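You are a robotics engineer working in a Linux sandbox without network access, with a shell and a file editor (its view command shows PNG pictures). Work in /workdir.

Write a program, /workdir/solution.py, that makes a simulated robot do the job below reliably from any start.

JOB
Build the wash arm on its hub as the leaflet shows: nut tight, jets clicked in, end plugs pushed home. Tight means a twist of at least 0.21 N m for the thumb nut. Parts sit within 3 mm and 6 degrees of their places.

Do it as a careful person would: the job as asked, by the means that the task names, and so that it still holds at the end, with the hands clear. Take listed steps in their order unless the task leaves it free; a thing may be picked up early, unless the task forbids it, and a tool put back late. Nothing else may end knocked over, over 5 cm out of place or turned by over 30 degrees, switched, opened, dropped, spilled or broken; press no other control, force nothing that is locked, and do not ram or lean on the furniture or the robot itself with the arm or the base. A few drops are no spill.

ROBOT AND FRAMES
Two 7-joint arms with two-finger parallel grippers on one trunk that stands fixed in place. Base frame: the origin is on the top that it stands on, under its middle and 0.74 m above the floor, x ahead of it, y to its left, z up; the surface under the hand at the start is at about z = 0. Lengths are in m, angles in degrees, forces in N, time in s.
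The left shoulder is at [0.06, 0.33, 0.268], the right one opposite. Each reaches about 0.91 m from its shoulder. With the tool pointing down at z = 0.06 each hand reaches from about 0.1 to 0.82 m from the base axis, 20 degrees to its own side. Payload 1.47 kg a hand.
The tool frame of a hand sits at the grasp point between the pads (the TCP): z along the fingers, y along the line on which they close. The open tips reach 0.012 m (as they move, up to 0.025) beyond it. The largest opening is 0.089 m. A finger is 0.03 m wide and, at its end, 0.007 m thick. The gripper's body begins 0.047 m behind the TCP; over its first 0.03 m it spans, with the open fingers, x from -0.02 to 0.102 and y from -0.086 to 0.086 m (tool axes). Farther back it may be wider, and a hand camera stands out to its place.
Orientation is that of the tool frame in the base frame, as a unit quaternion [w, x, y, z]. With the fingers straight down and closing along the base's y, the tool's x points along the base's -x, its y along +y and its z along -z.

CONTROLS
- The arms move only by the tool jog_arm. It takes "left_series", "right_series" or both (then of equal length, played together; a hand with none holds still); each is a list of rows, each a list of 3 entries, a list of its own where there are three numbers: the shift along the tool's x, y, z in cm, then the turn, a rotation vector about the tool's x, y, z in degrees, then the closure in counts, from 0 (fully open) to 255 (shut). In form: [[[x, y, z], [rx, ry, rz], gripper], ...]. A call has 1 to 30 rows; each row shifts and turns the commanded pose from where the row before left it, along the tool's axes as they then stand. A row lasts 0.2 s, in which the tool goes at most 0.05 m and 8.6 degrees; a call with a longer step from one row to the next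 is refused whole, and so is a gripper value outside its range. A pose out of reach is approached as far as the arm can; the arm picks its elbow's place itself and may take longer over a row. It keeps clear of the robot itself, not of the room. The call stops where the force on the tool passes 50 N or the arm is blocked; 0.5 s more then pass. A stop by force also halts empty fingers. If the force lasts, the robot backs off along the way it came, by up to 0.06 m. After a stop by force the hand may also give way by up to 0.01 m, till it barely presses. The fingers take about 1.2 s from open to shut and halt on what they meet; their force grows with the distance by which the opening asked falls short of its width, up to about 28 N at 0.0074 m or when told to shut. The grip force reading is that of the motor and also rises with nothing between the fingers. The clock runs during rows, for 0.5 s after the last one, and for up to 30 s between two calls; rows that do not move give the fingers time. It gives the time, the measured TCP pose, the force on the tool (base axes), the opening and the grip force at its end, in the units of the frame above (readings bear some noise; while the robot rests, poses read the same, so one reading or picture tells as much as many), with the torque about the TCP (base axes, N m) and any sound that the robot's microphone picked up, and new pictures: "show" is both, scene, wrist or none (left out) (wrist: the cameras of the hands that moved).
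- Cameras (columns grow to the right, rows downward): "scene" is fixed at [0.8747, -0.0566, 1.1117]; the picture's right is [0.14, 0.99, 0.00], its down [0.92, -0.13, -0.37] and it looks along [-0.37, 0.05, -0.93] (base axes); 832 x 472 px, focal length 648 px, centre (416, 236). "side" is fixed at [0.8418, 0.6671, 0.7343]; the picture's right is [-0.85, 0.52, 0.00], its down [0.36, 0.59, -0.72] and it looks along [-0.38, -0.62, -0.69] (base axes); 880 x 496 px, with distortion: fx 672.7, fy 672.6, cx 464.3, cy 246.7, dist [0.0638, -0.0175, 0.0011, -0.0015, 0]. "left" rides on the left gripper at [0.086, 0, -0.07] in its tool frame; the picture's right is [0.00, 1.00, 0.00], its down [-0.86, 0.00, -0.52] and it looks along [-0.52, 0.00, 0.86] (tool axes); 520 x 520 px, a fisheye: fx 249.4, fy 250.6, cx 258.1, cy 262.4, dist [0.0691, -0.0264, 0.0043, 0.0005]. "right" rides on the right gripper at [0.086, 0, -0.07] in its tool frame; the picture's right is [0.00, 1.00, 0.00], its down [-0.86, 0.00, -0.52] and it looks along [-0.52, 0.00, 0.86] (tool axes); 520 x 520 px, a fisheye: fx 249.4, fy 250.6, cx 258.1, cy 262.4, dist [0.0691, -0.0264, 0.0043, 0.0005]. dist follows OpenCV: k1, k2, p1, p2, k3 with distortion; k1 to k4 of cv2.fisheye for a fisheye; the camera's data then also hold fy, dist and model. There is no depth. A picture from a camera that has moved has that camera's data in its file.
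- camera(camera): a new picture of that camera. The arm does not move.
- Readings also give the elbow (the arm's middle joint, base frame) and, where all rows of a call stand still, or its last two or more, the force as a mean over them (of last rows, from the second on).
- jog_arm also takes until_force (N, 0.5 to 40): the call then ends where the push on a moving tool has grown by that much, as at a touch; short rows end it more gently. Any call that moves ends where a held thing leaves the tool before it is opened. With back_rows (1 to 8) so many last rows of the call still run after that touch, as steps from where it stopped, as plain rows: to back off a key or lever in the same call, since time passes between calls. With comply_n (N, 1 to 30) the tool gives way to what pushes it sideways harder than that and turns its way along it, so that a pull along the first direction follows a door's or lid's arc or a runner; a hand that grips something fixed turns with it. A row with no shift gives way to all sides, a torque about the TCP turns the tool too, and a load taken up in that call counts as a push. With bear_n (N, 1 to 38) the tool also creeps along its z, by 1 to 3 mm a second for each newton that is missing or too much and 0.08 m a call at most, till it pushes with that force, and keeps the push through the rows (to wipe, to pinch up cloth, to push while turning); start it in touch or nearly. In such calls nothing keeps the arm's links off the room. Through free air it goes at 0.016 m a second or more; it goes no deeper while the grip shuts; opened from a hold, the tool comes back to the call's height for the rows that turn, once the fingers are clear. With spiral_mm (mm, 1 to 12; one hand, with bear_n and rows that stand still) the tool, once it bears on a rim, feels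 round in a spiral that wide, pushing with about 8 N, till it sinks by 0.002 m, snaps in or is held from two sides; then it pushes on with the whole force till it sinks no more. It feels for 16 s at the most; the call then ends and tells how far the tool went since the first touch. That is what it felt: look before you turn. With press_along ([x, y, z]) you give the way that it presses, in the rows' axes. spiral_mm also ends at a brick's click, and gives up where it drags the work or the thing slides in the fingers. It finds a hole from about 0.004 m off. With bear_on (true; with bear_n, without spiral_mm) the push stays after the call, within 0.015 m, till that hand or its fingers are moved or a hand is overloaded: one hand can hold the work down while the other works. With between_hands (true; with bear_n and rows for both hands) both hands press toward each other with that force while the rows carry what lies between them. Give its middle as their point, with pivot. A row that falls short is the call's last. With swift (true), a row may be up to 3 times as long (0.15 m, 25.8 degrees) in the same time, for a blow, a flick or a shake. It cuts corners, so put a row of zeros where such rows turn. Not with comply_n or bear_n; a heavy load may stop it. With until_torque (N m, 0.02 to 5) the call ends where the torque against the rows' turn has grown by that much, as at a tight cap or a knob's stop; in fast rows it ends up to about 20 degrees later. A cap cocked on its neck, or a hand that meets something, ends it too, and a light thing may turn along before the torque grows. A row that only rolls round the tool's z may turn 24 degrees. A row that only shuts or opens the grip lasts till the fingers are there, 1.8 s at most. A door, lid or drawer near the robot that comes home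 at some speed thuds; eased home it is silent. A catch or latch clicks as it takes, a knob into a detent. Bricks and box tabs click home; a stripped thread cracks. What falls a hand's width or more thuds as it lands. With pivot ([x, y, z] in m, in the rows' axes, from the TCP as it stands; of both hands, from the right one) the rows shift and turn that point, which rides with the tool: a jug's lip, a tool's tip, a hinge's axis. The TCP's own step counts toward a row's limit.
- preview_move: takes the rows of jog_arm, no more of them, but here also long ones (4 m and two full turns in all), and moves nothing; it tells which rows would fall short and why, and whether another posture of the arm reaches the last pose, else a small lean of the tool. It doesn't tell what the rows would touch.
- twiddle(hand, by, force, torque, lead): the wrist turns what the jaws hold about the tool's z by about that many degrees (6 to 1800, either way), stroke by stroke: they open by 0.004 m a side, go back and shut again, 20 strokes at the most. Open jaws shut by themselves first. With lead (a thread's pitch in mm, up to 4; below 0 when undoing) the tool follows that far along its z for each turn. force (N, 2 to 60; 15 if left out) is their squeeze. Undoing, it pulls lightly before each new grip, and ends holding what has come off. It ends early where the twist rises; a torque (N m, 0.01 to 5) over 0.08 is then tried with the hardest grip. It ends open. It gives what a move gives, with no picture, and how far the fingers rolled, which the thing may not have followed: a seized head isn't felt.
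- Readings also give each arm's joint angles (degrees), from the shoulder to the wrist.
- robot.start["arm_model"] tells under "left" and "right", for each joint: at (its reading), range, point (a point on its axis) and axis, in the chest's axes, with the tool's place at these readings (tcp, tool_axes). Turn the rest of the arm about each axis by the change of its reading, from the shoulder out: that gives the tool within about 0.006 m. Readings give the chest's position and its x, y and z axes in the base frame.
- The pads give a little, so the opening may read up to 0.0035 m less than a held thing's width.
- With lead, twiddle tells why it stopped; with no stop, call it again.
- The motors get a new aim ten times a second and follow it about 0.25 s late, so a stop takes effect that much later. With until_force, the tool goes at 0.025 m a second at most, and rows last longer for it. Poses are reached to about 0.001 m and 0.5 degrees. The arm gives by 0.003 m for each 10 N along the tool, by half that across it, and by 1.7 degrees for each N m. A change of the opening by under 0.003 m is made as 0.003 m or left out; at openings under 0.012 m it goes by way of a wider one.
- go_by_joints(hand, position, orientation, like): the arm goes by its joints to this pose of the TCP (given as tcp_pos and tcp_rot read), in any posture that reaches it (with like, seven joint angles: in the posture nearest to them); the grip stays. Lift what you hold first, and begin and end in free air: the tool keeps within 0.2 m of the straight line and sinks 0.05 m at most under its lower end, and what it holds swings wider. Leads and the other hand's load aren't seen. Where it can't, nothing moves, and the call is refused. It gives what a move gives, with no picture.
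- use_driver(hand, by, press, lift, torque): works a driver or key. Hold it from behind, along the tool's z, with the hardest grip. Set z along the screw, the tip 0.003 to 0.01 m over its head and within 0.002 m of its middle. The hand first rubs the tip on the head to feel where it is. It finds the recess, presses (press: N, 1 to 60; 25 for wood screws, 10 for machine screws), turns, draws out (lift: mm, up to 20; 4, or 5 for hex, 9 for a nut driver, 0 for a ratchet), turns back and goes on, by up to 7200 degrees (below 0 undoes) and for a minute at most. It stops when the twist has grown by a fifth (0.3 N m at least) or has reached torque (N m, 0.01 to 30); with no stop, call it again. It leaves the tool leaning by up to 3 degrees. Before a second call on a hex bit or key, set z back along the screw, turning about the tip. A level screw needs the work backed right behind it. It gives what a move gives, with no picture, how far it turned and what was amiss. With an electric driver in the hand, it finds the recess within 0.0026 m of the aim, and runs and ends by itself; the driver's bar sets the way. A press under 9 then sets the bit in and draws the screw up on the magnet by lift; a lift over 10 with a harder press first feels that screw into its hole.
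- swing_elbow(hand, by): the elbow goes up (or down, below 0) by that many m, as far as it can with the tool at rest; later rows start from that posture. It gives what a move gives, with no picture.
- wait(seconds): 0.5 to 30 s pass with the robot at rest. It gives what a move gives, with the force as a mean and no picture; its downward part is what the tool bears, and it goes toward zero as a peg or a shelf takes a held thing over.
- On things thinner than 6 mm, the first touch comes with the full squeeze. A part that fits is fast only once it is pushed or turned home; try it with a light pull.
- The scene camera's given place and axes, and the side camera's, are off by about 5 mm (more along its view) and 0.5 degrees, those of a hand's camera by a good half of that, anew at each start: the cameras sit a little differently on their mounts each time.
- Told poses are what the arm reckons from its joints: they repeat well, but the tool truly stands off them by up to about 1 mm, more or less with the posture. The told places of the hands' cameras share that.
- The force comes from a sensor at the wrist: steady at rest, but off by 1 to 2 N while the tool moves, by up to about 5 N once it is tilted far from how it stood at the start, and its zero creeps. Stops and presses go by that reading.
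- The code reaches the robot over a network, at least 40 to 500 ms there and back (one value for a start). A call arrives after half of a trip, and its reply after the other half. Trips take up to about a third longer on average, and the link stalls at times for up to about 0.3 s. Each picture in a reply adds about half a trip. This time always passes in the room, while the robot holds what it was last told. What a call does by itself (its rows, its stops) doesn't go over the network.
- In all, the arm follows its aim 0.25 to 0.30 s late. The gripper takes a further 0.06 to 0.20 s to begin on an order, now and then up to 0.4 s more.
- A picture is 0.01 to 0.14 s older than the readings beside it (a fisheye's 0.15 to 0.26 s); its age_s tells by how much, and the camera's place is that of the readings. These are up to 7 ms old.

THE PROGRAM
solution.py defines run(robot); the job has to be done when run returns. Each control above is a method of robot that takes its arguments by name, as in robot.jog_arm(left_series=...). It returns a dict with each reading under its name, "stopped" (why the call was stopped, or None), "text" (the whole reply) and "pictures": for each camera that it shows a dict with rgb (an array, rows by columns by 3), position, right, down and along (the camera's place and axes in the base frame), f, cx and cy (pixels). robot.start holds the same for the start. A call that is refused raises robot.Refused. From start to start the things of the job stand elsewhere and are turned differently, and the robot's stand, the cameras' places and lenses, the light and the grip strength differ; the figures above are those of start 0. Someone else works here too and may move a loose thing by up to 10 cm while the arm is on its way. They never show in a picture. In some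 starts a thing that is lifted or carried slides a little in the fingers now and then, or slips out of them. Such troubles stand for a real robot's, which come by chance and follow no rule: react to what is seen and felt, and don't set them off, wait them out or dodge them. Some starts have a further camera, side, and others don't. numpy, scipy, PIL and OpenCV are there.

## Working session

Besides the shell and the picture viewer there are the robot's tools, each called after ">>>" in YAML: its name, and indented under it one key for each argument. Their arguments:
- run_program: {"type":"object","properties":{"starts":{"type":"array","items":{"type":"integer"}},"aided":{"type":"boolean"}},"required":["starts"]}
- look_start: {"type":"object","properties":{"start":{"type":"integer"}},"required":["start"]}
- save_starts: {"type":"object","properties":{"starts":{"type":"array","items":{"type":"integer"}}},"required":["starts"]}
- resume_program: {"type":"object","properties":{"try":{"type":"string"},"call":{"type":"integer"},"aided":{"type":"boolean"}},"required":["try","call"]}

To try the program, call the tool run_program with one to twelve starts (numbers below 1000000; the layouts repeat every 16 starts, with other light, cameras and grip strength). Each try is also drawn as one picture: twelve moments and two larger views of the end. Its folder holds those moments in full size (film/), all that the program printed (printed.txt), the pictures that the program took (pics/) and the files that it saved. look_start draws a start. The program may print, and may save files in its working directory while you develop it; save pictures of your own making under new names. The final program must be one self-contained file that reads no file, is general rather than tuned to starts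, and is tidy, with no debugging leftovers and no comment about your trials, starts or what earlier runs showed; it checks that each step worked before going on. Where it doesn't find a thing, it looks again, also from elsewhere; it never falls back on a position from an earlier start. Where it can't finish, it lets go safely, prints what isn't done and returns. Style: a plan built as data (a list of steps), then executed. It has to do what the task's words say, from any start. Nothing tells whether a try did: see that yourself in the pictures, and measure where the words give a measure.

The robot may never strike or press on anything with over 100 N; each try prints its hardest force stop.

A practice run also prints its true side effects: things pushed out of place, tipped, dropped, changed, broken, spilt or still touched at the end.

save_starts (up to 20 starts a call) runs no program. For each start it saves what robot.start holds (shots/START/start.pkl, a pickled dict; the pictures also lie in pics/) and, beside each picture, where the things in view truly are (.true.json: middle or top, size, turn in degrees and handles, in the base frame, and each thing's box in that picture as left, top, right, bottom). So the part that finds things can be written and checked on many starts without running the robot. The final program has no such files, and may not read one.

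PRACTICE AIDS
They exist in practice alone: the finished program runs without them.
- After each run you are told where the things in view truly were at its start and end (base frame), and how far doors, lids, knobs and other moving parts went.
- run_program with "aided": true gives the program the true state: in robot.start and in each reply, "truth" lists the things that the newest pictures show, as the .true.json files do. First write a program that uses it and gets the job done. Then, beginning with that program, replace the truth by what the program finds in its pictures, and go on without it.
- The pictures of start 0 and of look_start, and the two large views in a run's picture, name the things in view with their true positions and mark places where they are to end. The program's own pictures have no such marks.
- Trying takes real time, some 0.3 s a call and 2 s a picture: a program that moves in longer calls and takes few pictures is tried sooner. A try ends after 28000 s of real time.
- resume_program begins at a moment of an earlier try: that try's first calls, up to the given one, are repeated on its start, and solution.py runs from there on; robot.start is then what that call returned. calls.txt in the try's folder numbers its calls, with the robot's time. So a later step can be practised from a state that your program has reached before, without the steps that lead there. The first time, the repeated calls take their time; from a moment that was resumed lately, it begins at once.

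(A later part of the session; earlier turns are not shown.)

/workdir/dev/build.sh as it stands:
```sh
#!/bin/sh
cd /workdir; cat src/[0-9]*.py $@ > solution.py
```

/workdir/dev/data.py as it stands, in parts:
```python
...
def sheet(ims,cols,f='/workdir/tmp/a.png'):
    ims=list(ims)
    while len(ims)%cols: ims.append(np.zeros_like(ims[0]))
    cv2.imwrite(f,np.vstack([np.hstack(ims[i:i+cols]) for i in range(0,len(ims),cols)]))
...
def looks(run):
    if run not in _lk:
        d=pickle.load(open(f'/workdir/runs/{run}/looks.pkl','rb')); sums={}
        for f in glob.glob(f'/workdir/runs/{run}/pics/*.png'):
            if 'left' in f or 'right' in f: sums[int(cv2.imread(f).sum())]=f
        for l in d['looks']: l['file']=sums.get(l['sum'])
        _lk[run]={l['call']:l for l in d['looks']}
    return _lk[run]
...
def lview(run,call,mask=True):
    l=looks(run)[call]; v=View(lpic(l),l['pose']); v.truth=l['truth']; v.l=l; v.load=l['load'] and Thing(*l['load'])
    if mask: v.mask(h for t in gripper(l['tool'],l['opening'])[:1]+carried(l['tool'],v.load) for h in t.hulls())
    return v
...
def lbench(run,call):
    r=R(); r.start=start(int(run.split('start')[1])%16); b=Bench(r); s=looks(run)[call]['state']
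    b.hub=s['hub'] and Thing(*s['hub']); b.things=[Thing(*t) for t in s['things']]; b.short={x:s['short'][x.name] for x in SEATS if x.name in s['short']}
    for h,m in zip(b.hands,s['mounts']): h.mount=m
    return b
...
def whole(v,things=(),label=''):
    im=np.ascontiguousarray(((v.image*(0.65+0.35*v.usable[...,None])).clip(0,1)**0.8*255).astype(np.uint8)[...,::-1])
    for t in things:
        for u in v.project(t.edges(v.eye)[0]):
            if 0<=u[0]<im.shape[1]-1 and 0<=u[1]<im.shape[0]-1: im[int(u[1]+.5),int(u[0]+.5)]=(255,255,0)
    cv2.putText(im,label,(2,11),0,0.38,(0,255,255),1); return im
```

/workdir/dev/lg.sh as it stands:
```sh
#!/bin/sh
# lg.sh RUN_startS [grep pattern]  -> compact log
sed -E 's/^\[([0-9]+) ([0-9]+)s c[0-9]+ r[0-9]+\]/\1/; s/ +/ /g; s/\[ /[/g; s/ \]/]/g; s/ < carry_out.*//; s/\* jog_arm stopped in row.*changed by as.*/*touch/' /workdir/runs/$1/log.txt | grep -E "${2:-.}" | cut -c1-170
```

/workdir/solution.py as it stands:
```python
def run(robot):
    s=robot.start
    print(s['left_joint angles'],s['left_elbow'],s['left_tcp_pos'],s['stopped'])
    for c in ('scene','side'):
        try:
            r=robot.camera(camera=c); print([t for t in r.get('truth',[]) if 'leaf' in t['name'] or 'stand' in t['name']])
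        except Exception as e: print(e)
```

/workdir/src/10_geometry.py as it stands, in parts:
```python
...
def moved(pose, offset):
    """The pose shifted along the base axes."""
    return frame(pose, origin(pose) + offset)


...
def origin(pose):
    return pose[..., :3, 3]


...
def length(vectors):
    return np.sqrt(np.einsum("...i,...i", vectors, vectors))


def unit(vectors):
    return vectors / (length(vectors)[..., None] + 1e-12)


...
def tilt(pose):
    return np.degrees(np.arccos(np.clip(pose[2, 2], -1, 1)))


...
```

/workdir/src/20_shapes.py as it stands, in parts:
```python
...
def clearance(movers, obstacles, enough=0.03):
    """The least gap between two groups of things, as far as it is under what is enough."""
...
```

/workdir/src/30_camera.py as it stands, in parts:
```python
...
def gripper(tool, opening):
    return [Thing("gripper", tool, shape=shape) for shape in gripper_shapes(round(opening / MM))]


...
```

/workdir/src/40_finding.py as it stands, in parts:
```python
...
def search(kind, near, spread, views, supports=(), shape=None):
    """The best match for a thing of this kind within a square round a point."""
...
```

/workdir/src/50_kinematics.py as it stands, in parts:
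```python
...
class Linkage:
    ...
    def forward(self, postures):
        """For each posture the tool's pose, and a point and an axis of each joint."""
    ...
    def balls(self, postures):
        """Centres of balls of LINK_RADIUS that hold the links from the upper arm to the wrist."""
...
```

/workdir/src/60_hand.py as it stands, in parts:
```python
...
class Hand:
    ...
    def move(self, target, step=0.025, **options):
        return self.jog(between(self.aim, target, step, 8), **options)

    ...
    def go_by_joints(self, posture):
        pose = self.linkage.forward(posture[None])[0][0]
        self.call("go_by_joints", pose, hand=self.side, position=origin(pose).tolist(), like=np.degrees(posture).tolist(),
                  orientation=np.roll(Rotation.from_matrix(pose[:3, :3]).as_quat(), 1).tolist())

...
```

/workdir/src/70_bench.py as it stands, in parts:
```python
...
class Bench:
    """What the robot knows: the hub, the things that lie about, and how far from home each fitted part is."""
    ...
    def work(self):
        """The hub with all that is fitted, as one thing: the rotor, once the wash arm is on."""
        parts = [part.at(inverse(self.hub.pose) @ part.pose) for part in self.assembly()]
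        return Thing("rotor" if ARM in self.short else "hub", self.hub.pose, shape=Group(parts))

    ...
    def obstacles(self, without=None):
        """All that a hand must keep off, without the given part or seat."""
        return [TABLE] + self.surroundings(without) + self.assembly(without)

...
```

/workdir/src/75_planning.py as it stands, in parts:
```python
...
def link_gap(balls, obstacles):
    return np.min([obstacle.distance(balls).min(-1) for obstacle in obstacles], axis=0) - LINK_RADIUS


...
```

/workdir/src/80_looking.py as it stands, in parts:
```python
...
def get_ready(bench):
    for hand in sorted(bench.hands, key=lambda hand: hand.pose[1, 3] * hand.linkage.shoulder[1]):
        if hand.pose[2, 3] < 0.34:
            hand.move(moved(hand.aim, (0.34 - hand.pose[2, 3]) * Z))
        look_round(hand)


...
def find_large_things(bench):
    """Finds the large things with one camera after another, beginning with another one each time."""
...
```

View /workdir/tmp/a.png

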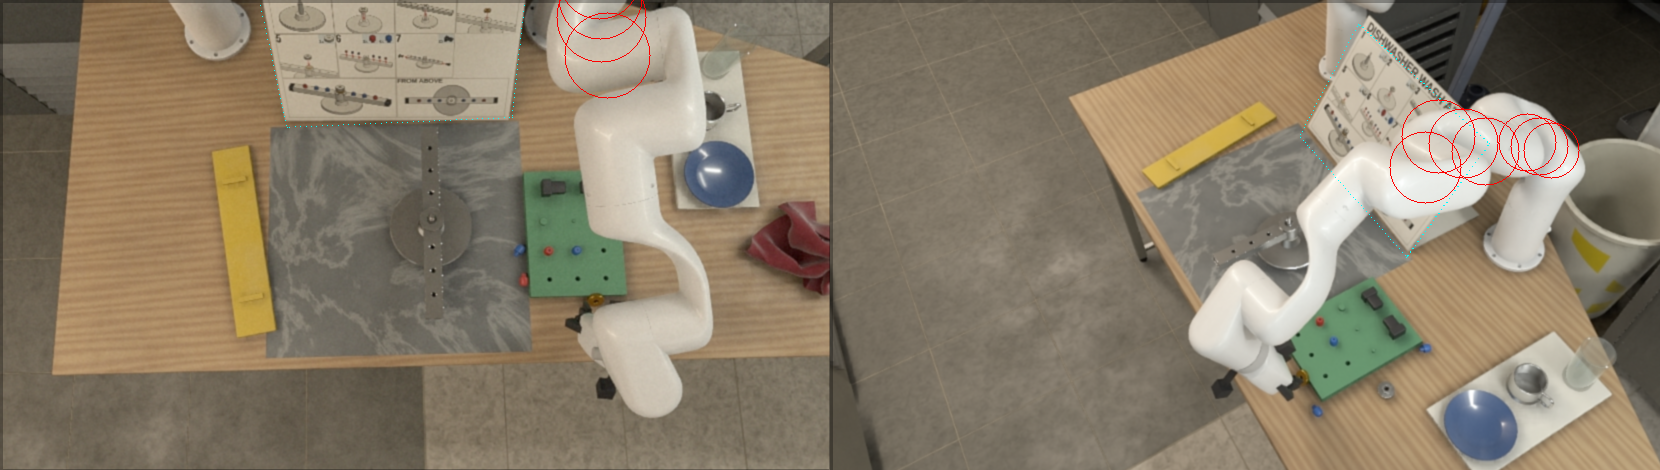

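```bash
cd /workdir; dev/lg.sh 018_start3 | awk '/STEP fit the bearing/{p=1} /STEP fit the wash/{p=0} p' | head -24; echo; dev/lg.sh 018_start9 | grep -vE "^[0-9]+ (push|\*touch|hub|load|try)" | awk '/STEP fit the thumb/{p=1} p' | grep -B7 -A1 -E "SETBACK" | head -70; echo; dev/lg.sh 018_start13 | grep -vE "^[0-9]+ (push|\*touch|hub|load|try)" | grep -B4 -E "SETBACK" | head -24
```

```text
23 STEP fit the bearing ring
23 route right [415.6 -300.8 44.1] z[0. -0. -1.] cam40 w36 o50 cost1.0 q[-1 -15 -6 149 -2 46 -45]
28 part ring [415.4 -300.5 22.5] t0 h23.5 s1.42 ERR[-0.6 -0.5 -0.5] (t0 y-156.0)
29 part ring [415.4 -300.7 22.6] t0 h31.4 s1.41 ERR[-0.6 -0.7 -0.4] (t0 y-156.0)
31 *touch
31 feel 4 short 3.7 F[0.1 -0.6 1.6]
31 SETBACK the fingers met something on their way to the ring < take < fetch < fit_part
31 > let_go
32 STEP fit the bearing ring
32 route right [415.4 -300.7 44.] z[0. -0. -1.] cam20 w36 o50 cost0.5 q[0 -20 -6 153 -3 47 -24]
35 part ring [415.2 -300.3 25.1] t27 h-37.5 s1.44 ERR[-0.8 -0.3 2.1] (t0 y-156.0)
35 route right [422.8 -306.2 44.3] z[-0.4 0.3 -0.9] cam-15 w36 o50 cost1.0 q[-8 -4 -4 134 12 74 0]
37 part ring [415.2 -300. 22.5] t0 h100.1 s1.57 ERR[-0.8 -0. -0.5] (t0 y-156.0)
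37 route right [415.2 -300. 44.] z[-0. -0. -1.] cam-20 w36 o50 cost0.6 q[10 -18 6 151 3 47 34]
39 part ring [415.6 -300. 22.5] t0 h6.7 s1.40 ERR[-0.4 -0. -0.5] (t0 y-156.0)
40 part ring [415.5 -300.1 22.5] t0 h86.0 s1.46 ERR[-0.5 -0.1 -0.5] (t0 y-156.0)
42 *touch
42 feel 4 short 3.6 F[-0.3 -0.8 1.9]
42 SETBACK the fingers met something on their way to the ring < take < fetch < fit_part
42 > let_go
43 STEP fit the bearing ring
43 route right [415.5 -300.1 44.] z[-0. -0. -1.] cam-40 w36 o50 cost0.7 q[10 -13 6 146 2 46 55]
46 part ring [415.5 -300.1 22.5] t0 h16.7 s1.39 ERR[-0.5 -0.1 -0.5] (t0 y-156.0)
47 part ring [415.5 -299.9 22.5] t0 h68.8 s1.45 ERR[-0.5 0.1 -0.5] (t0 y-156.0)

125 * twiddle None fingers rolled: 1010.0
126 * twiddle None fingers rolled: 900.0
127 * twiddle the twist at the wrist rose to the torque asked for fingers rolled: 272.0 | stopped: the twist at the wrist rose to the torque asked for
130 sits thumb nut True nut [497.1 -73.1 88.5] t0 h133.8 s0.86 ERR[1.1 -0.1 0.5] (t0 y-19.0)
130 STEP fit the inner jet on the first side
130 route left [346.2 317. 26.5] z[0. 0. -1.] cam-168 w16 o20 cost3.9 q[57 -44 -63 150 -44 62 -142]
134 part blue jet [360.1 319.2 8.] t90 h-166.9 s2.00 ERR[0.1 -0.8 -0.] (t90 y102.0)
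134 SETBACK no hand can get there < planned < approach < take < fetch < fit_part
134 > let_go
--
213 route right [556.3 -76. 130.] z[0. -0. -1.] cam0 w75 o89 cost0.4 q[33 14 2 102 0 64 35]
219 sits middle jet on the first side True blue jet [584. -75.3 70.] t0 h-34.4 s2.20 ERR[-1. 0.7 -0.] (t0 y52.0)
219 STEP fit the middle jet on the second side
219 route right [338.9 298. 70.] z[0. -0. -1.] cam45 w75 o89 cost0.5 q[59 34 5 83 -3 63 20]
223 part blue jet [359.2 319.8 7.9] t90 h-167.3 s1.76 ERR[-0.8 -0.2 -0.1] (t90 y102.0)
223 route right [346.8 317. 26.5] z[0. 0. -1.] cam-167 w16 o20 cost5.4 q[60 57 1 46 -1 78 -132]
227 part blue jet [359.5 319.8 8.] t90 h-166.8 s1.82 ERR[-0.5 -0.2 -0.] (t90 y102.0)
227 SETBACK no hand can get there < planned < approach < take < fetch < fit_part
227 > let_go
227 STEP fit the middle jet on the second side
227 route right [359.5 289.8 70.] z[0. -0. -1.] cam90 w75 o89 cost0.8 q[59 45 -1 65 0 70 -32]
232 part blue jet [359.3 319.6 8.] t90 h-166.9 s1.85 ERR[-0.7 -0.4 -0.] (t90 y102.0)
232 route left [346.9 316.7 26.6] z[0. 0. -1.] cam-167 w16 o20 cost6.0 q[73 -34 -63 147 -37 56 -130]
238 part blue jet [360.2 319.3 8.] t90 h-167.8 s1.96 ERR[0.2 -0.7 -0.] (t90 y102.0)
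238 SETBACK no hand can get there < planned < approach < take < fetch < fit_part
238 > let_go
238 STEP fit the middle jet on the second side
238 route right [339. 298.1 70.] z[0. -0. -1.] cam45 w75 o89 cost0.7 q[68 43 6 68 -4 69 29]
244 part blue jet [358.3 320. 8.] t90 h-164.8 s1.86 ERR[-1.7 0. -0.] (t90 y102.0)
244 route right [345.9 316.7 26.5] z[0. 0. -1.] cam-165 w16 o20 cost6.3 q[60 58 1 43 -1 79 -135]
248 part blue jet [359.9 319.8 8.] t90 h-166.5 s1.82 ERR[-0.1 -0.2 -0.] (t90 y102.0)
248 SETBACK no hand can get there < planned < approach < take < fetch < fit_part
248 > let_go
--
273 red jet [566. 179.9 21.1] t0 h18.9 s1.71 ERR[1. -0.1 0.1] (t0 y90.0)
273 red jet [515.9 180.2 21.1] t0 h59.5 s1.68 ERR[0.9 0.2 0.1] (t0 y90.0)
273 blue jet [358.8 319.7 7.9] t90 h-167.9 s1.54 ERR[-1.2 -0.3 -0.1] (t90 y102.0)
273 plug [398.9 195.6 28.2] t90 h-89.7 s1.14 ERR[-1.1 0.6 -0.8] (t0 y-90.0)
273 plug [398.7 264.9 28.4] t90 h88.7 s1.08 ERR[-1.3 -0.1 -0.6] (t0 y90.0)
273 route left [346.3 317. 26.5] z[0. 0. -1.] cam-168 w16 o20 cost6.2 q[73 -34 -63 147 -37 57 -131]
276 part blue jet [360.1 319.3 8.] t90 h-167.4 s1.96 ERR[0.1 -0.7 -0.] (t90 y102.0)
276 SETBACK no hand can get there < planned < approach < take < fetch < fit_part
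276 > let_go
276 STEP fit the middle jet on the second side
276 route right [338.9 298.1 70.] z[0. -0. -1.] cam45 w75 o89 cost0.7 q[68 43 6 68 -4 69 29]
282 part blue jet [358.6 320. 7.9] t90 h-166.5 s1.89 ERR[-1.4 0. -0.1] (t90 y102.0)
282 route right [346.1 317. 26.5] z[0. 0. -1.] cam-166 w16 o20 cost7.2 q[60 57 1 45 -1 78 -133]
286 part blue jet [359.4 320.1 8.] t90 h-167.5 s1.86 ERR[-0.6 0.1 -0.] (t90 y102.0)
287 part blue jet [359.6 319.8 8.1] t90 h-166.3 s1.83 ERR[-0.4 -0.2 0.1] (t90 y102.0)
287 SETBACK no hand can get there < planned < approach < take < fetch < fit_part
287 > let_go
288 STEP fit the middle jet on the second side
288 route right [359.6 289.8 70.] z[0. -0. -1.] cam90 w75 o89 cost0.7 q[59 45 -1 65 0 70 -32]
293 part blue jet [359.4 319.5 8.] t90 h-166.8 s1.88 ERR[-0.6 -0.5 -0.] (t90 y102.0)
293 route left [346.9 316.6 26.6] z[0. 0. -1.] cam-167 w16 o20 cost8.0 q[93 -70 -72 143 -63 85 -109]
298 part blue jet [359.8 319.5 8.] t90 h-167.8 s1.94 ERR[-0.2 -0.5 -0.] (t90 y102.0)
299 part blue jet [360.3 319.4 8.1] t90 h-167.9 s1.93 ERR[0.3 -0.6 0.1] (t90 y102.0)
299 SETBACK no hand can get there < planned < approach < take < fetch < fit_part
299 > let_go
--
318 blue jet [358.9 320. 7.9] t90 h-168.3 s1.53 ERR[-1.1 -0. -0.1] (t90 y102.0)
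318 plug [399.5 195.6 28.2] t90 h-90.0 s1.20 ERR[-0.5 0.6 -0.8] (t0 y-90.0)
318 plug [398.7 265.3 26.8] t88 h89.4 s1.16 ERR[-1.3 0.3 -2.2] (t0 y90.0)
318 route right [346.4 317.4 26.5] z[0. 0. -1.] cam-168 w16 o20 cost8.1 q[60 56 1 47 -1 77 -131]
323 part blue jet [358.8 320. 8.] t90 h-166.6 s1.85 ERR[-1.2 -0. -0.] (t90 y102.0)
324 part blue jet [359.1 319.8 8.1] t90 h-166.4 s1.82 ERR[-0.9 -0.2 0.1] (t90 y102.0)
326 feel 4 short 16.1 F[-0.2 -1.1 0.4]
326 SETBACK the fingers met something on their way to the blue jet < take < fetch < fit_part
326 > let_go
327 STEP fit the middle jet on the second side

190 part blue jet [367.7 -375.8 8.2] t90 h158.1 s1.94 ERR[-0.3 0.2 0.2] (t90 y-111.0)
192 feel 4 short 0.9 F[0.3 -0.2 0.1]
194 took w16.0 (plan 16.0) load [-12.4 0. 18.1] ax[100. -0.4 0.]
194 route right [517.5 -567.5 84.4] z[-0.5 -0.8 0.] cam58 w16 o30 cost1.6 q[20 63 -37 76 -45 95 126]
195 SETBACK it found no way there; nothing moved < call < go_by_joints < go < start_on < approach < fit_part
195 > let_go
195 > lay_down
195 route right [355.5 -391.3 27.2] z[0. -0. -1.] cam30 w16 o30 cost1.2 q[-18 -26 -7 157 -4 49 -52]
196 SETBACK it found no way there; nothing moved < call < go_by_joints < go < start_on < lay_down < let_go < attempt
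196 > let_go
196 > lay_down
196 route right [355.5 -391.3 27.2] z[0. -0. -1.] cam30 w16 o30 cost1.2 q[-18 -26 -7 157 -4 49 -52]
197 SETBACK it found no way there; nothing moved < call < go_by_joints < go < start_on < lay_down < let_go < attempt
197 > let_go
197 > lay_down
197 route right [355.5 -391.3 27.2] z[0. -0. -1.] cam30 w16 o30 cost1.2 q[-18 -26 -7 157 -4 49 -52]
198 SETBACK it found no way there; nothing moved < call < go_by_joints < go < start_on < lay_down < let_go < attempt
198 STEP fit the middle jet on the first side
198 route right [485.1 -337.9 70.] z[0. -0. -1.] cam45 w75 o89 cost0.7 q[-6 -1 -4 132 0 49 -55]
199 SETBACK it found no way there; nothing moved < call < go_by_joints < go < start_on < views_of < fetch < fit_part
199 > let_go
199 > lay_down
199 route right [355.5 -391.3 27.2] z[0. -0. -1.] cam30 w16 o30 cost1.2 q[-18 -26 -7 157 -4 49 -52]
200 SETBACK it found no way there; nothing moved < call < go_by_joints < go < start_on < lay_down < let_go < attempt
```

```bash
cd /workdir; for s in 1 4; do echo == $s; dev/lg.sh 018_start$s | awk '/STEP fit the first end plug/{exit} 1' | grep -vE "^[0-9]+ (push|\*touch)" | grep -B9 -E "SETBACK" | head -52; done; dev/lg.sh 018_start1 | grep -B3 "SETBACK stopped"
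```

```text
== 1
308 route left [551.9 71.7 28.2] z[-0. 0. -1.] cam-120 w19 o33 cost0.3 q[22 13 0 115 0 52 -98]
311 feel 3 short 2.1 F[-0.8 0.9 0.6]
314 part red jet [556.2 75. 8.] t90 h30.4 s2.05 ERR[-0.8 -0. -0.] (t90 y-59.0)
314 route right [567.2 81.5 26.6] z[0. -0. -1.] cam30 w16 o30 cost2.5 q[45 32 0 87 0 61 14]
317 part red jet [555.3 75.8 8.] t90 h30.5 s1.83 ERR[-1.7 0.8 0.] (t90 y-59.0)
318 part red jet [555.4 76. 8.] t90 h30.1 s1.90 ERR[-1.6 1. -0.] (t90 y-59.0)
320 feel 4 short 0.4 F[-0.2 -0.3 1.3]
322 took w15.5 (plan 16.0) load [-12.8 0. 18.1] ax[100. -0.2 -0.1]
322 route right [390. -90.6 84.8] z[-0.3 0.9 -0.] cam108 w16 o30 cost1.9 q[-2 29 4 122 74 97 -152]
325 SETBACK the hub is not where it was < sight_hub < refresh < approach < fit_part
325 > let_go
325 > lay_down
325 route right [417.3 -174.7 27.2] z[0. -0. -1.] cam90 w16 o30 cost0.5 q[18 -2 -4 135 0 47 -75]
326 * go_by_joints stopped (right hand): the held thing left the tool; the commanded pose 
326 SETBACK the red jet slipped out of the fingers < call < go_by_joints < go < start_on < lay_down < let_go < attempt
--
361 route left [420. -8.6 130.] z[0. -0. -1.] cam0 w75 o89 cost0.1 q[44 -8 -1 128 0 59 43]
364 route left [420. 171.4 130.] z[0. -0. -1.] cam0 w75 o89 cost0.2 q[28 -17 6 138 2 60 32]
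367 route right [570. -188.6 130.] z[0. -0. -1.] cam0 w75 o89 cost0.4 q[20 6 2 112 0 61 23]
371 route right [453.6 -275.5 26.6] z[-0. 0. -1.] cam-92 w16 o30 cost4.1 q[11 4 2 128 0 48 105]
374 part red jet [455.6 -261.4 8.] t90 h-90.7 s1.93 ERR[-0.4 1.6 0.] (t90 y178.0)
375 part red jet [455.6 -261.2 8.] t90 h-91.5 s1.90 ERR[-0.4 1.8 0.] (t90 y178.0)
377 feel 4 short 0.6 F[-0.5 -0.4 1.2]
379 took w16.0 (plan 16.0) load [-12.7 0. 17.9] ax[100. 0.4 -0.1]
379 route right [389.9 -93.3 84.7] z[-0.3 0.9 -0.] cam108 w16 o30 cost3.3 q[-3 29 4 122 74 97 -152]
382 SETBACK the hub is not where it was < sight_hub < refresh < approach < fit_part
--
414 route left [420.5 -177.7 29.2] z[0. 0. -1.] cam90 w16 o30 cost3.8 q[75 39 -19 78 13 65 144]
417 part red jet [420.5 -189.7 8.] t90 h89.4 s2.02 ERR[-0.5 0.3 -0.] (t90 y0.0)
418 part red jet [420.4 -189.7 8.] t90 h89.7 s2.05 ERR[-0.6 0.3 -0.] (t90 y0.0)
420 feel 4 short 0.4 F[-0.7 0.9 0.5]
422 took w16.0 (plan 16.0) load [-12.5 0. 21.1] ax[100. 0.2 -0.]
422 route left [393.6 -57.6 84.5] z[-0.4 -0.9 -0.] cam-27 w16 o20 cost2.9 q[18 38 3 107 84 92 -145]
425 hub rotor [463.5 -11.4 -0.] t0 h1.5 s0.42
425 hub rotor [463.8 -11.4 0.] t0 h1.5 s0.41
425 load [-13.5 0. 21.1] ax[100. 0. -0.5] red jet [428.8 -98.6 155.2] t0 h63.3 s0.51 ERR[-0.2 0.4 -1.8] (t0 y-146.0)
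425 SETBACK no hand can get there < planned < approach < fit_part
== 4
21 STEP fit the bearing ring
21 route left [460.4 275.1 43.9] z[0. -0. -1.] cam20 w36 o50 cost0.4 q[13 -8 5 142 1 46 37]
24 part ring [460.7 274.7 26.7] t29 h-37.6 s1.37 ERR[0.7 -0.3 3.7] (t0 y90.0)
24 route left [465.5 271. 47.9] z[-0.4 0.3 -0.9] cam142 w36 o50 cost1.7 q[54 44 -57 90 17 88 137]
26 part ring [460.4 274.6 26.7] t20 h21.8 s1.53 ERR[0.4 -0.4 3.7] (t0 y90.0)
26 route left [462.8 275.5 48.6] z[-0.3 -0.1 -0.9] cam-158 w36 o50 cost2.5 q[3 21 2 102 8 74 -156]
29 part ring [461. 274.4 26.6] t19 h-61.7 s1.54 ERR[1. -0.6 3.6] (t0 y90.0)
29 route left [464.3 268.4 47.] z[-0.2 0.3 -0.9] cam-62 w36 o50 cost0.9 q[11 7 -3 123 -17 62 -45]
31 part ring [460.5 275.2 22.5] t0 h-32.6 s1.47 ERR[0.5 0.2 -0.5] (t0 y90.0)
31 SETBACK things do not stay where they were seen < approach < take < fetch < fit_part
--
88 hub arm [535.1 20.9 54.7] t0 h-0.0 s0.54 ERR[0.1 -1.1 -66.3] (t1 y-180.0)
91 hub rotor [535.2 21.4 0.] t0 h-0.2 s0.55
91 sits wash arm True arm [535.2 20.9 55.] t1 h0.0 s0.70 ERR[0.2 -0.1 -0.] (t0 y-180.0)
91 STEP fit the brass spacer
91 route left [460.5 330.7 44.3] z[-0. -0. -1.] cam-40 w29 o43 cost0.9 q[-5 -6 -5 139 -1 47 -50]
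95 part spacer [460.8 330.2 22.] t0 h-159.8 s2.23 ERR[0.8 0.2 -0.] (t0 y90.0)
96 part spacer [460.5 330.3 22.] t0 h-56.2 s2.14 ERR[0.5 0.3 -0.] (t0 y90.0)
98 feel 4 short 0.6 F[0.1 -0.2 0.2]
100 * jog_arm stopped in row 6 (left hand): the held thing left the tool; the comman 
100 SETBACK the spacer slipped out of the fingers < call < jog < leave < take < fetch < fit_part
--
272 try 0 [-0. -0.3 -0.]
274 feel 6 short 0.8 F[-0.1 0.5 1.9]
275 feel 10 short 8.2 F[-0.3 0.7 2.3]
278 hub rotor [536.5 20.5 -0.] t0 h-2.6 s0.48
278 sits middle jet on the second side False blue jet [447.6 24.6 70.] t0 h0.0 s0.00 ERR[-39.4 1.6 -0.] (t0 y83.0)
278 route left [447.6 54.6 130.] z[-0. 0. -1.] cam-90 w75 o89 cost0.4 q[31 5 -4 114 0 61 -63]
282 hub rotor [536.3 21.3 0.] t0 h-2.5 s0.44
282 sits middle jet on the second side False blue jet [447. 26.7 70.] t0 h-143.5 s0.20 ERR[-40. 3.7 0.] (t0 y83.0)
282 sits middle jet on the second side False blue jet [447.2 27.5 70.1] t0 h97.6 s0.21 ERR[-39.8 4.5 0.1] (t0 y83.0)
282 SETBACK the middle jet on the second side does not sit in its place < confirm < fit_part
--
332 > regrip
332 route left [530. 219.7 26.6] z[0. -0. -1.] cam-128 w16 o20 cost1.2 q[10 20 1 106 0 54 -117]
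336 part red jet [536.5 227. 8.] t90 h52.2 s1.63 ERR[1.5 0. 0.] (t90 y50.0)
336 route left [531.9 221.1 26.6] z[0. -0. -1.] cam52 w16 o20 cost2.0 q[20 14 0 115 0 51 73]
338 part red jet [535.4 227.7 8.] t90 h45.0 s1.66 ERR[0.4 0.7 0.] (t90 y50.0)
338 route left [528.5 220.8 26.6] z[0. -0. -1.] cam-135 w16 o20 cost2.5 q[10 20 1 106 -1 54 -123]
340 part red jet [536.8 226.5 8.] t90 h51.7 s1.62 ERR[1.8 -0.5 0.] (t90 y50.0)
340 route left [532.1 220.7 26.6] z[0. -0. -1.] cam52 w16 o20 cost1.9 q[20 14 1 115 0 51 72]
342 part red jet [536. 227.5 8.] t90 h49.6 s1.60 ERR[1. 0.5 0.] (t90 y50.0)
342 SETBACK things do not stay where they were seen < approach < take < regrip < fetch < fit_part
614 load [-43.6 0. 12.9] ax[96. 0. -27.9] plug [673. -136.9 56.1] t80 h-23.8 s0.33 ERR[-19. 9.1 4.1] (t6 y-24.0)
614 try 0 [0.1 0.3 0.1]
615 * jog_arm stopped in row 2 (right hand): the arm was blocked (upper arm on somet 
615 SETBACK stopped in row 2 (right hand): the arm was blocked (upper arm on something outside); the commanded pose is now the measured one < call < jog < move < insert <
--
639 load [-43.4 -0. 15.1] ax[97.2 -0. -23.7] plug [674.3 -135.2 55.7] t79 h-23.5 s0.28 ERR[-18.7 8.8 3.7] (t2 y-24.0)
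639 try 0 [0.1 0.2 -0.3]
640 * jog_arm stopped in row 2 (right hand): the arm was blocked (upper arm on somet 
640 SETBACK stopped in row 2 (right hand): the arm was blocked (upper arm on something outside); the commanded pose is now the measured one < call < jog < move < insert <
```

```bash
cd /workdir; dev/lg.sh 018_start13 | awk '$1>=183 && $1<=190' | grep route; dev/lg.sh 018_start4 | awk '$1>=255 && $1<=275' | grep -E "route|load|took"; for s in 0 1 9; do dev/lg.sh 018_start$s | grep -E "route|found no way" | grep -B3 "found no way" | grep -oE "^[0-9]+ (route [a-z]+|SETBACK)|q\[.*" | tr '\n' ' '; echo; done; export OMP_NUM_THREADS=1 OPENBLAS_NUM_THREADS=1; cat > tmp/v.py <<'E'
exec(open('/workdir/dev/data.py').read())
ims=[]
for run,c in (('018_start1',325),('018_start1',382),('018_start1',425),('018_start4',269),('018_start4',270),('018_start4',278)):
    c=max(k for k in looks(run) if k<=c)
    v=lview(run,c); b=lbench(run,c); ims.append(whole(v,[b.work()],str(c)))
sheet(ims,3)
E
python3 tmp/v.py
```

```text
185 route right [356.4 -371.1 26.6] z[0. 0. -1.] cam157 w16 o30 cost3.4 q[55 34 -77 118 -141 -60 -18]
258 route left [495. 491.3 26.6] z[0. 0. -1.] cam120 w16 o30 cost2.5 q[-16 16 0 112 0 52 104]
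266 took w16.1 (plan 16.0) load [-12.7 0. 18.4] ax[100. 0.2 0.4]
266 route left [451.2 43. 84.6] z[-0.3 -1. 0.] cam73 w16 o30 cost2.2 q[6 37 1 109 81 96 -146]
269 load [-15. -0. 18.4] ax[100. -0. -0.] blue jet [493.4 10. 154.9] t0 h72.3 s0.45 ERR[-0.6 -1. -2.1] (t0 y77.0)
270 load [-15. -0.1 18.6] ax[100. -0. -1.4] blue jet [447.9 24.8 88.8] t1 h72.3 s0.53 ERR[-1.1 -2.2 -2.2] (t0 y77.0)
528 route left q[43 -3 4 136 0 47 47] 536 route right q[63 27 0 87 0 66 18] 540 route left q[5 1 -4 123 0 57 -44] 543 SETBACK 567 route left q[43 -7 -4 128 -1 59 -96] 570 route left q[28 -2 -3 122 0 60 -110] 573 route right q[67 9 1 109 0 62 -22] 575 SETBACK 
698 route right q[-12 -28 -3 146 -2 62 -14] 701 route right q[3 1 -3 132 0 47 -62] 720 route right q[63 27 0 87 0 66 19] 721 SETBACK 
17 route right q[63 28 0 85 0 67 18] 18 SETBACK 
```

View /workdir/tmp/a.png

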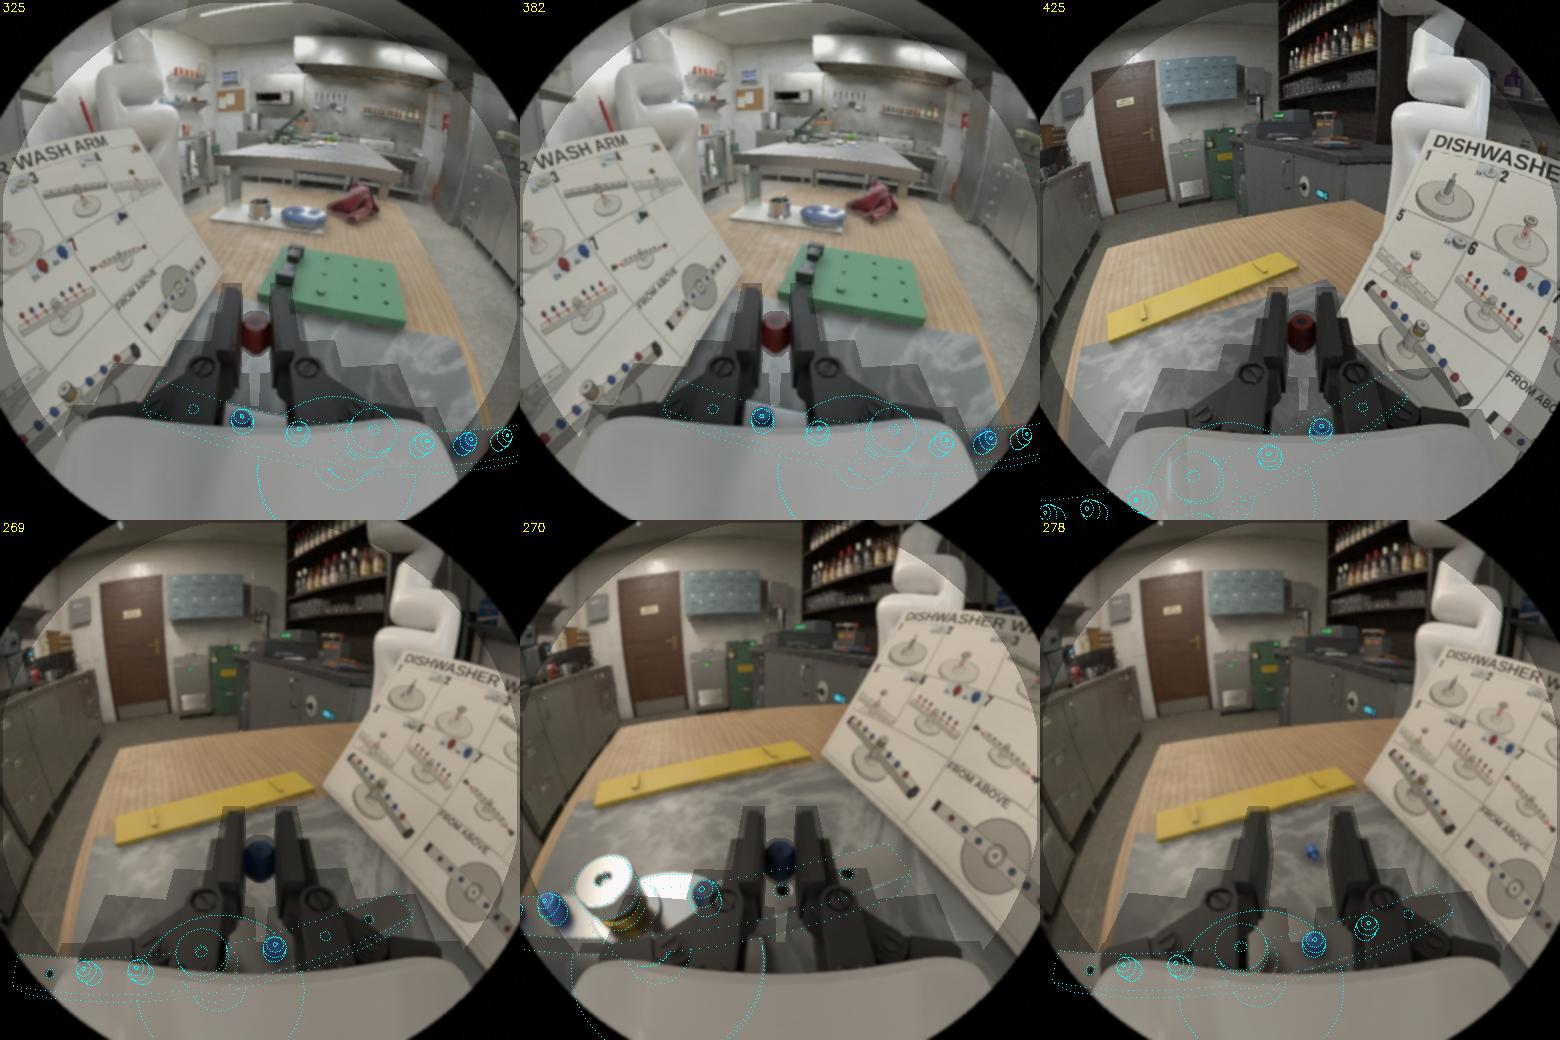

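```bash
cd /workdir; export OMP_NUM_THREADS=1 OPENBLAS_NUM_THREADS=1; cat > tmp/v.py <<'E'
import re,glob
exec(open('/workdir/dev/data.py').read())
for f in sorted(glob.glob('/workdir/runs/018_*/log.txt')):
    step=None; out=[]; L=open(f).read().split('\n')
    for i,l in enumerate(L):
        if 'STEP' in l: step=l.split('STEP')[1]
        if ' route ' in l: hor=abs(float(re.search(r' z\[(.*?)\]',l).group(1).split()[2]))<.5
        if '   load' in l and 'ERR' in l: err=re.search(r'ERR\[(.*?)\]',l).group(1).split()
        if '   try' in l and 'jet' in step:
            F=[]
            for m in L[i+1:i+6]:
                if 'hub' in m: break
                x=re.search(r'feel (\d+) short ([\d.]+)',m)
                if x: F.append(round((5 if x.group(1)=='6' else 13)-float(x.group(2)),1))
            out.append(f"{step.split()[2][0]}{'H' if hor else 'V'}{F}e{err[2]}")
    print(f[14:26],' '.join(out))
b=lbench('018_start13',190); k=b.hands[1].linkage
def dev(a,c):
    Q=np.radians(np.linspace(a,c,30)); P=origin(k.forward(Q)[0]); d=unit(P[-1]-P[0]); return round(length(np.cross(P-P[0],d)).max(),3), round(min(P[0,2],P[-1,2])-P[:,2].min(),3)
print(dev(np.degrees(PARKED),[63,28,0,85,0,67,18]),dev(np.degrees(PARKED),[67,9,1,109,0,62,-22]),dev(np.degrees(PARKED),[5,1,-4,123,0,57,-44]))
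for g in ([20,63,-37,76,-45,95,126],[-18,-26,-7,157,-4,49,-52],[-6,-1,-4,132,0,49,-55]):
    a=np.array([55,34,-77,118,-141,-60,-18]); m=(a+g)/2; print(dev(a,m),dev(m,g))
E
python3 tmp/v.py
```

```text
018_start0/l iH[2.3]e-1.5 iH[4.1, 8.5]e-1.3 iH[1.0]e1. iH[1.0]e1.2 iH[0.9]e0.7 iH[1.2]e1. iH[4.1, 7.3]e0.8 mV[4.6, 8.7]e0.3 mH[3.1, 9.6]e-0. oV[4.2, 10.0]e0.1 oV[4.6, 10.0]e0.3
018_start1/l iV[4.6, 8.1]e-0.2 iV[4.8, 7.2]e-0.6 mH[4.7, 9.6]e0.1 mH[3.8, 3.9]e-2.1 mH[3.6, 4.0]e-1.5 mH[3.8, 3.7]e-1.8 mH[3.9, 3.8]e-1.8 mH[3.4, 3.8]e-1.6 mH[3.9, 3.9]e-2.1 mH[3.8, 3.6]e-1.3 mH[4.5, 10.7]e-1.8 oV[4.3, 10.8]e-1.2 oH[4.7, 9.4]e0.7
018_start12/ 
018_start13/ iV[1.1]e0.1 iV[1.0]e-0.3 iV[0.3]e0.3 iV[4.3, 7.4]e-0.2 iV[4.3, 6.0]e1.8
018_start3/l 
018_start4/l iV[0.6]e0.5 iV[0.1]e0.3 iV[4.1, 7.4]e0.6 iV[4.7, 5.6]e1.9 mV[3.6, 8.8]e0.3 mH[4.2, 4.8]e-2.2 mH[4.3, 9.5]e0. oV[4.7, 10.9]e-0.9 oH[4.3, 4.5]e-1.3 oH[4.2, 4.1]e-1.1 oH[4.0, 10.6]e-1.3
018_start7/l 
018_start9/l iV[4.8, 7.2]e0.2 iV[0.8]e1.1 iV[4.0, 6.1]e1.4 mH[4.6, 9.2]e0.4
(np.float64(0.207), np.float64(0.0)) (np.float64(0.214), np.float64(0.0)) (np.float64(0.116), np.float64(0.0))
(np.float64(0.056), np.float64(0.017)) (np.float64(0.071), np.float64(0.0))
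(np.float64(0.073), np.float64(0.016)) (np.float64(0.062), np.float64(0.0))
(np.float64(0.066), np.float64(0.018)) (np.float64(0.064), np.float64(0.0))
```

```bash
cd /workdir; cat > tmp/x.py <<'E'


def run(robot):
    np.set_printoptions(precision=0, suppress=True)
    b=Bench(robot); get_ready(b); find_large_things(b); h=b.hands[1]
    a=np.radians([55,28,-77,115,-141,-62,-18]); g=np.radians([20,57,-37,73,-45,95,126])
    go(b,h,a); print('at',np.degrees(h.posture),origin(h.pose)/MM, np.degrees(h.linkage.lower),np.degrees(h.linkage.upper))
    for share in (.15,.3,.4,.5,.6,.8,1):
        q=a+share*(g-a)
        try:
            h.go_by_joints(q); print(share,'ok',np.degrees(q),np.degrees(h.posture))
            try: h.go_by_joints(a); print('  back',np.degrees(h.posture))
            except Setback as e: print('  no way back',e)
        except Setback as e: print(share,np.degrees(q),e)
E
dev/build.sh tmp/x.py
```

```text
(no output)
```

>>> run_program:
  starts: [13]
  aided: true

```text
start 13: the program ran to its end; ended at 96 s after 31 calls; force stops 0; side effects: none; picture: runs/020_start13/film.png
truly, at the start (base frame, m): wash arm hub middle [0.418, -0.581, 0.047], turned -123.0 degrees; bearing ring middle [0.525, -0.227, 0.023], turned 176.0 degrees; wash arm middle [0.418, -0.865, 0.025], turned 36.0 degrees; end plug middle [0.35, -0.255, 0.029], turned -90.0 degrees; end plug middle [0.35, -0.185, 0.029], turned 90.0 degrees; brass spacer middle [0.41, -0.22, 0.022], turned 90.0 degrees; blue jet middle [0.506, -0.316, 0.008], turned -148.0 degrees; blue jet middle [0.368, -0.319, 0.008], turned 158.0 degrees; red jet middle [0.515, -0.27, 0.021], turned 90.0 degrees; blue jet middle [0.465, -0.17, 0.021], turned 90.0 degrees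; blue jet middle [0.515, -0.17, 0.021], turned 90.0 degrees; red jet middle [0.465, -0.27, 0.021], turned 90.0 degrees; thumb nut middle [0.41, -0.165, 0.027], turned 90.0 degrees; blue saucer middle [0.33, 0.05, 0.018], turned 90.0 degrees; glass holder middle [0.21, 0.047, 0.035], turned 90.0 degrees; white serving board middle [0.235, 0.05, 0.005], turned 90.0 degrees
truly, at the end (base frame, m): wash arm hub middle [0.418, -0.581, 0.047], turned -123.0 degrees; bearing ring middle [0.525, -0.227, 0.023], turned 176.0 degrees; wash arm middle [0.418, -0.865, 0.025], turned 36.0 degrees; end plug middle [0.35, -0.255, 0.029], turned -90.0 degrees; end plug middle [0.35, -0.185, 0.029], turned 90.0 degrees; brass spacer middle [0.41, -0.22, 0.022], turned 90.0 degrees; blue jet middle [0.506, -0.316, 0.008], turned -148.0 degrees; blue jet middle [0.368, -0.319, 0.008], turned 158.0 degrees; red jet middle [0.515, -0.27, 0.021], turned 90.0 degrees; blue jet middle [0.465, -0.17, 0.021], turned 90.0 degrees; blue jet middle [0.515, -0.17, 0.021], turned 90.0 degrees; red jet middle [0.465, -0.27, 0.021], turned 90.0 degrees; thumb nut middle [0.41, -0.165, 0.027], turned 90.0 degrees; green drying board middle [0.43, -0.22, 0.013], turned 90.0 degrees; blue saucer middle [0.33, 0.05, 0.018], turned 90.0 degrees
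at [  55.   27.  -76.  115. -142.  -62.  -17.] [ 439. -331.  174.] [-167. -108. -167.   40. -167.  -87. -167.] [167. 110. 167. 173. 167. 170. 167.]
0.15 ok [  50.   32.  -71.  109. -127.  -38.    4.] [  50.   33.  -71.  108. -126.  -39.    4.]
  back [  55.   27.  -76.  115. -142.  -61.  -17.]
0.3 ok [  45.   37.  -65.  102. -112.  -15.   25.] [  46.   39.  -69.  103. -107.  -17.   22.]
  back [  55.   27.  -77.  115. -142.  -61.  -17.]
0.4 ok [  41.   40.  -61.   98. -103.    1.   40.] [  39.   37.  -57.   99. -103.    3.   38.]
  back [  54.   26.  -76.  115. -142.  -61.  -17.]
0.5 ok [ 38.  42. -57.  94. -93.  17.  54.] [ 37.  42. -56.  94. -94.  17.  54.]
  back [  55.   27.  -76.  115. -142.  -61.  -17.]
0.6 ok [ 34.  45. -53.  90. -83.  32.  68.] [ 34.  45. -53.  90. -84.  32.  69.]
  back [  55.   27.  -76.  115. -142.  -62.  -17.]
0.8 ok [ 27.  51. -45.  81. -64.  64.  97.] [ 27.  51. -45.  81. -64.  64.  97.]
  back [  55.   27.  -76.  115. -142.  -61.  -17.]
1 ok [ 20.  57. -37.  73. -45.  95. 126.] [ 20.  57. -38.  73. -45.  95. 126.]
  back [  54.   26.  -76.  115. -142.  -61.  -17.]
```

```bash
cd /workdir; cat > tmp/x.py <<'E'


def run(robot):
    import pickle
    np.set_printoptions(precision=0, suppress=True)
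    print('model' , 'arm_model' in robot.start)
    b=Bench(robot); h=b.hands[1]; h.closure=255
    a=h.posture; g=np.radians([20,57,-37,73,-45,95,126])
    print('at',np.degrees(h.posture),origin(h.pose)/MM)
    for share in (1,.7,.5,.33,.15,.05):
        q=a+share*(g-a)
        try:
            h.go_by_joints(q); print(share,'ok',np.degrees(q),np.degrees(h.posture)); break
        except Setback as e: print(share,np.degrees(q),e)
    for i in range(3):
        try:
            h.go_by_joints(g); print('there'); break
        except Setback as e:
            print(e); h.move(moved(h.aim,.04*Z)); print('at',np.degrees(h.posture),origin(h.pose)/MM)
E
dev/build.sh tmp/x.py
```

```text
(no output)
```

>>> resume_program:
  try: "018_start13"
  call: 194
  aided: true

```text
start 13: the program ran to its end; ended at 665 s after 10 calls; force stops 0; side effects: arm jet1 is still touched; picture: runs/021_start13/film.png
truly, at the start (base frame, m): wash arm hub middle [0.418, -0.581, 0.047], turned -123.0 degrees; bearing ring middle [0.525, -0.227, 0.023], turned 176.0 degrees; wash arm middle [0.418, -0.865, 0.025], turned 36.0 degrees; end plug middle [0.35, -0.255, 0.029], turned -90.0 degrees; end plug middle [0.35, -0.185, 0.029], turned 90.0 degrees; brass spacer middle [0.41, -0.22, 0.022], turned 90.0 degrees; blue jet middle [0.506, -0.316, 0.008], turned -148.0 degrees; blue jet middle [0.368, -0.319, 0.008], turned 158.0 degrees; red jet middle [0.515, -0.27, 0.021], turned 90.0 degrees; blue jet middle [0.465, -0.17, 0.021], turned 90.0 degrees; blue jet middle [0.515, -0.17, 0.021], turned 90.0 degrees; red jet middle [0.465, -0.27, 0.021], turned 90.0 degrees; thumb nut middle [0.41, -0.165, 0.027], turned 90.0 degrees; blue saucer middle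 [0.33, 0.05, 0.018], turned 90.0 degrees; glass holder middle [0.21, 0.047, 0.035], turned 90.0 degrees; white serving board middle [0.235, 0.05, 0.005], turned 90.0 degrees
truly, at the end (base frame, m): wash arm hub middle [0.418, -0.581, 0.047], turned -124.0 degrees; bearing ring middle [0.419, -0.581, 0.035], turned 175.0 degrees; wash arm middle [0.418, -0.581, 0.055], turned -2.0 degrees; end plug middle [0.35, -0.255, 0.029], turned -90.0 degrees; end plug middle [0.35, -0.185, 0.029], turned 90.0 degrees; brass spacer middle [0.419, -0.581, 0.076], turned 82.0 degrees; blue jet middle [0.506, -0.316, 0.008], turned -148.0 degrees; blue jet middle [0.679, -0.47, 0.332], turned 157.0 degrees; red jet middle [0.515, -0.27, 0.021], turned 90.0 degrees; blue jet middle [0.466, -0.582, 0.07], turned 90.0 degrees; blue jet middle [0.37, -0.579, 0.07], turned 80.0 degrees; red jet middle [0.465, -0.27, 0.021], turned 90.0 degrees; thumb nut middle [0.418, -0.581, 0.088], turned -42.0 degrees
model True
at [  69.   23.  -91.  131. -151.  -53.  -19.] [ 355. -371.  141.]
1 [ 20.  57. -37.  73. -45.  95. 126.] it found no way there; nothing moved
0.7 [ 35.  47. -53.  90. -77.  51.  83.] it found no way there; nothing moved
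0.5 [ 44.  40. -64. 102. -98.  21.  54.] it found no way there; nothing moved
0.33 ok [  53.   34.  -73.  112. -116.   -4.   29.] [  52.   32.  -72.  113. -112.   -2.   23.]
it found no way there; nothing moved
at [  58.   45.  -89.  110. -102.  -19.   22.] [ 668. -450.  256.]
it found no way there; nothing moved
at [  58.   51.  -96.  104. -106.  -30.   31.] [ 668. -450.  296.]
it found no way there; nothing moved
at [  55.   53. -101.   97. -110.  -37.   36.] [ 669. -450.  335.]
```

```bash
cd /workdir; export OMP_NUM_THREADS=1 OPENBLAS_NUM_THREADS=1; cat > tmp/v.py <<'E'
exec(open('/workdir/dev/data.py').read())
np.set_printoptions(precision=0)
b=lbench('018_start13',190); k=b.hands[1].linkage
def show(a,c):
    Q=np.radians(np.linspace(a,c,9)); T=k.forward(Q)[0]; P=origin(T); d=unit(P[-1]-P[0]); print('dev',length(np.cross(P-P[0],d))/MM,'z',P[:,2]/MM,'\n  tilt',np.array([tilt(t) for t in T]),'link',link_gap(k.balls(Q),b.obstacles())/MM,'grip',np.array([clearance(gripper(t,.016),b.obstacles(),.2) for t in T])/MM)
g=[20,57,-37,73,-45,95,126]
print('ok'); show([55,28,-77,115,-141,-62,-18],g); show([69,23,-91,131,-151,-53,-19],[53,34,-73,112,-116,-4,29])
print('refused'); show([69,23,-91,131,-151,-53,-19],[44,40,-64,102,-98,21,54]); show([52,32,-72,113,-112,-2,23],g); show([55,53,-101,97,-110,-37,36],g)
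E
python3 tmp/v.py
```

```text
ok
dev [  0. 100. 177. 224. 235. 208. 150.  74.   0.] z [174. 168. 190. 229. 267. 289. 286. 259. 219.] 
  tilt [173. 155. 135. 117. 103.  95.  92.  93.  96.] link [189. 193. 196. 198. 200. 201. 201. 195. 155.] grip [126. 126. 158. 194. 200. 200. 200. 173. 129.]
dev [ 0. 13. 22. 27. 28. 25. 19. 11.  0.] z [140. 137. 139. 144. 153. 166. 180. 197. 214.] 
  tilt [180. 172. 164. 156. 148. 141. 134. 127. 121.] link [183. 185. 187. 189. 190. 192. 193. 195. 196.] grip [ 99.  96. 110. 114. 122. 123. 128. 153. 176.]
refused
dev [ 0. 27. 45. 54. 54. 48. 36. 19.  0.] z [140. 138. 145. 160. 182. 207. 234. 259. 282.] 
  tilt [180. 168. 156. 144. 134. 124. 115. 106. 100.] link [183. 186. 189. 191. 194. 196. 197. 199. 200.] grip [ 99. 102. 114. 122. 131. 170. 183. 200. 200.]
dev [  0.  60. 105. 133. 141. 131. 101.  56.   0.] z [218. 253. 283. 303. 311. 304. 284. 255. 219.] 
  tilt [121. 109. 100.  94.  90.  89.  90.  93.  96.] link [194. 196. 198. 200. 201. 202. 202. 183. 155.] grip [175. 196. 200. 200. 200. 200. 191. 160. 129.]
dev [  0.  61. 106. 136. 150. 145. 119.  70.   0.] z [340. 348. 356. 361. 355. 336. 304. 261. 219.] 
  tilt [121. 109.  98.  90.  85.  84.  87.  91.  96.] link [199. 194. 191. 190. 190. 192. 196. 186. 155.] grip [200. 200. 200. 200. 200. 200. 200. 165. 129.]
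```

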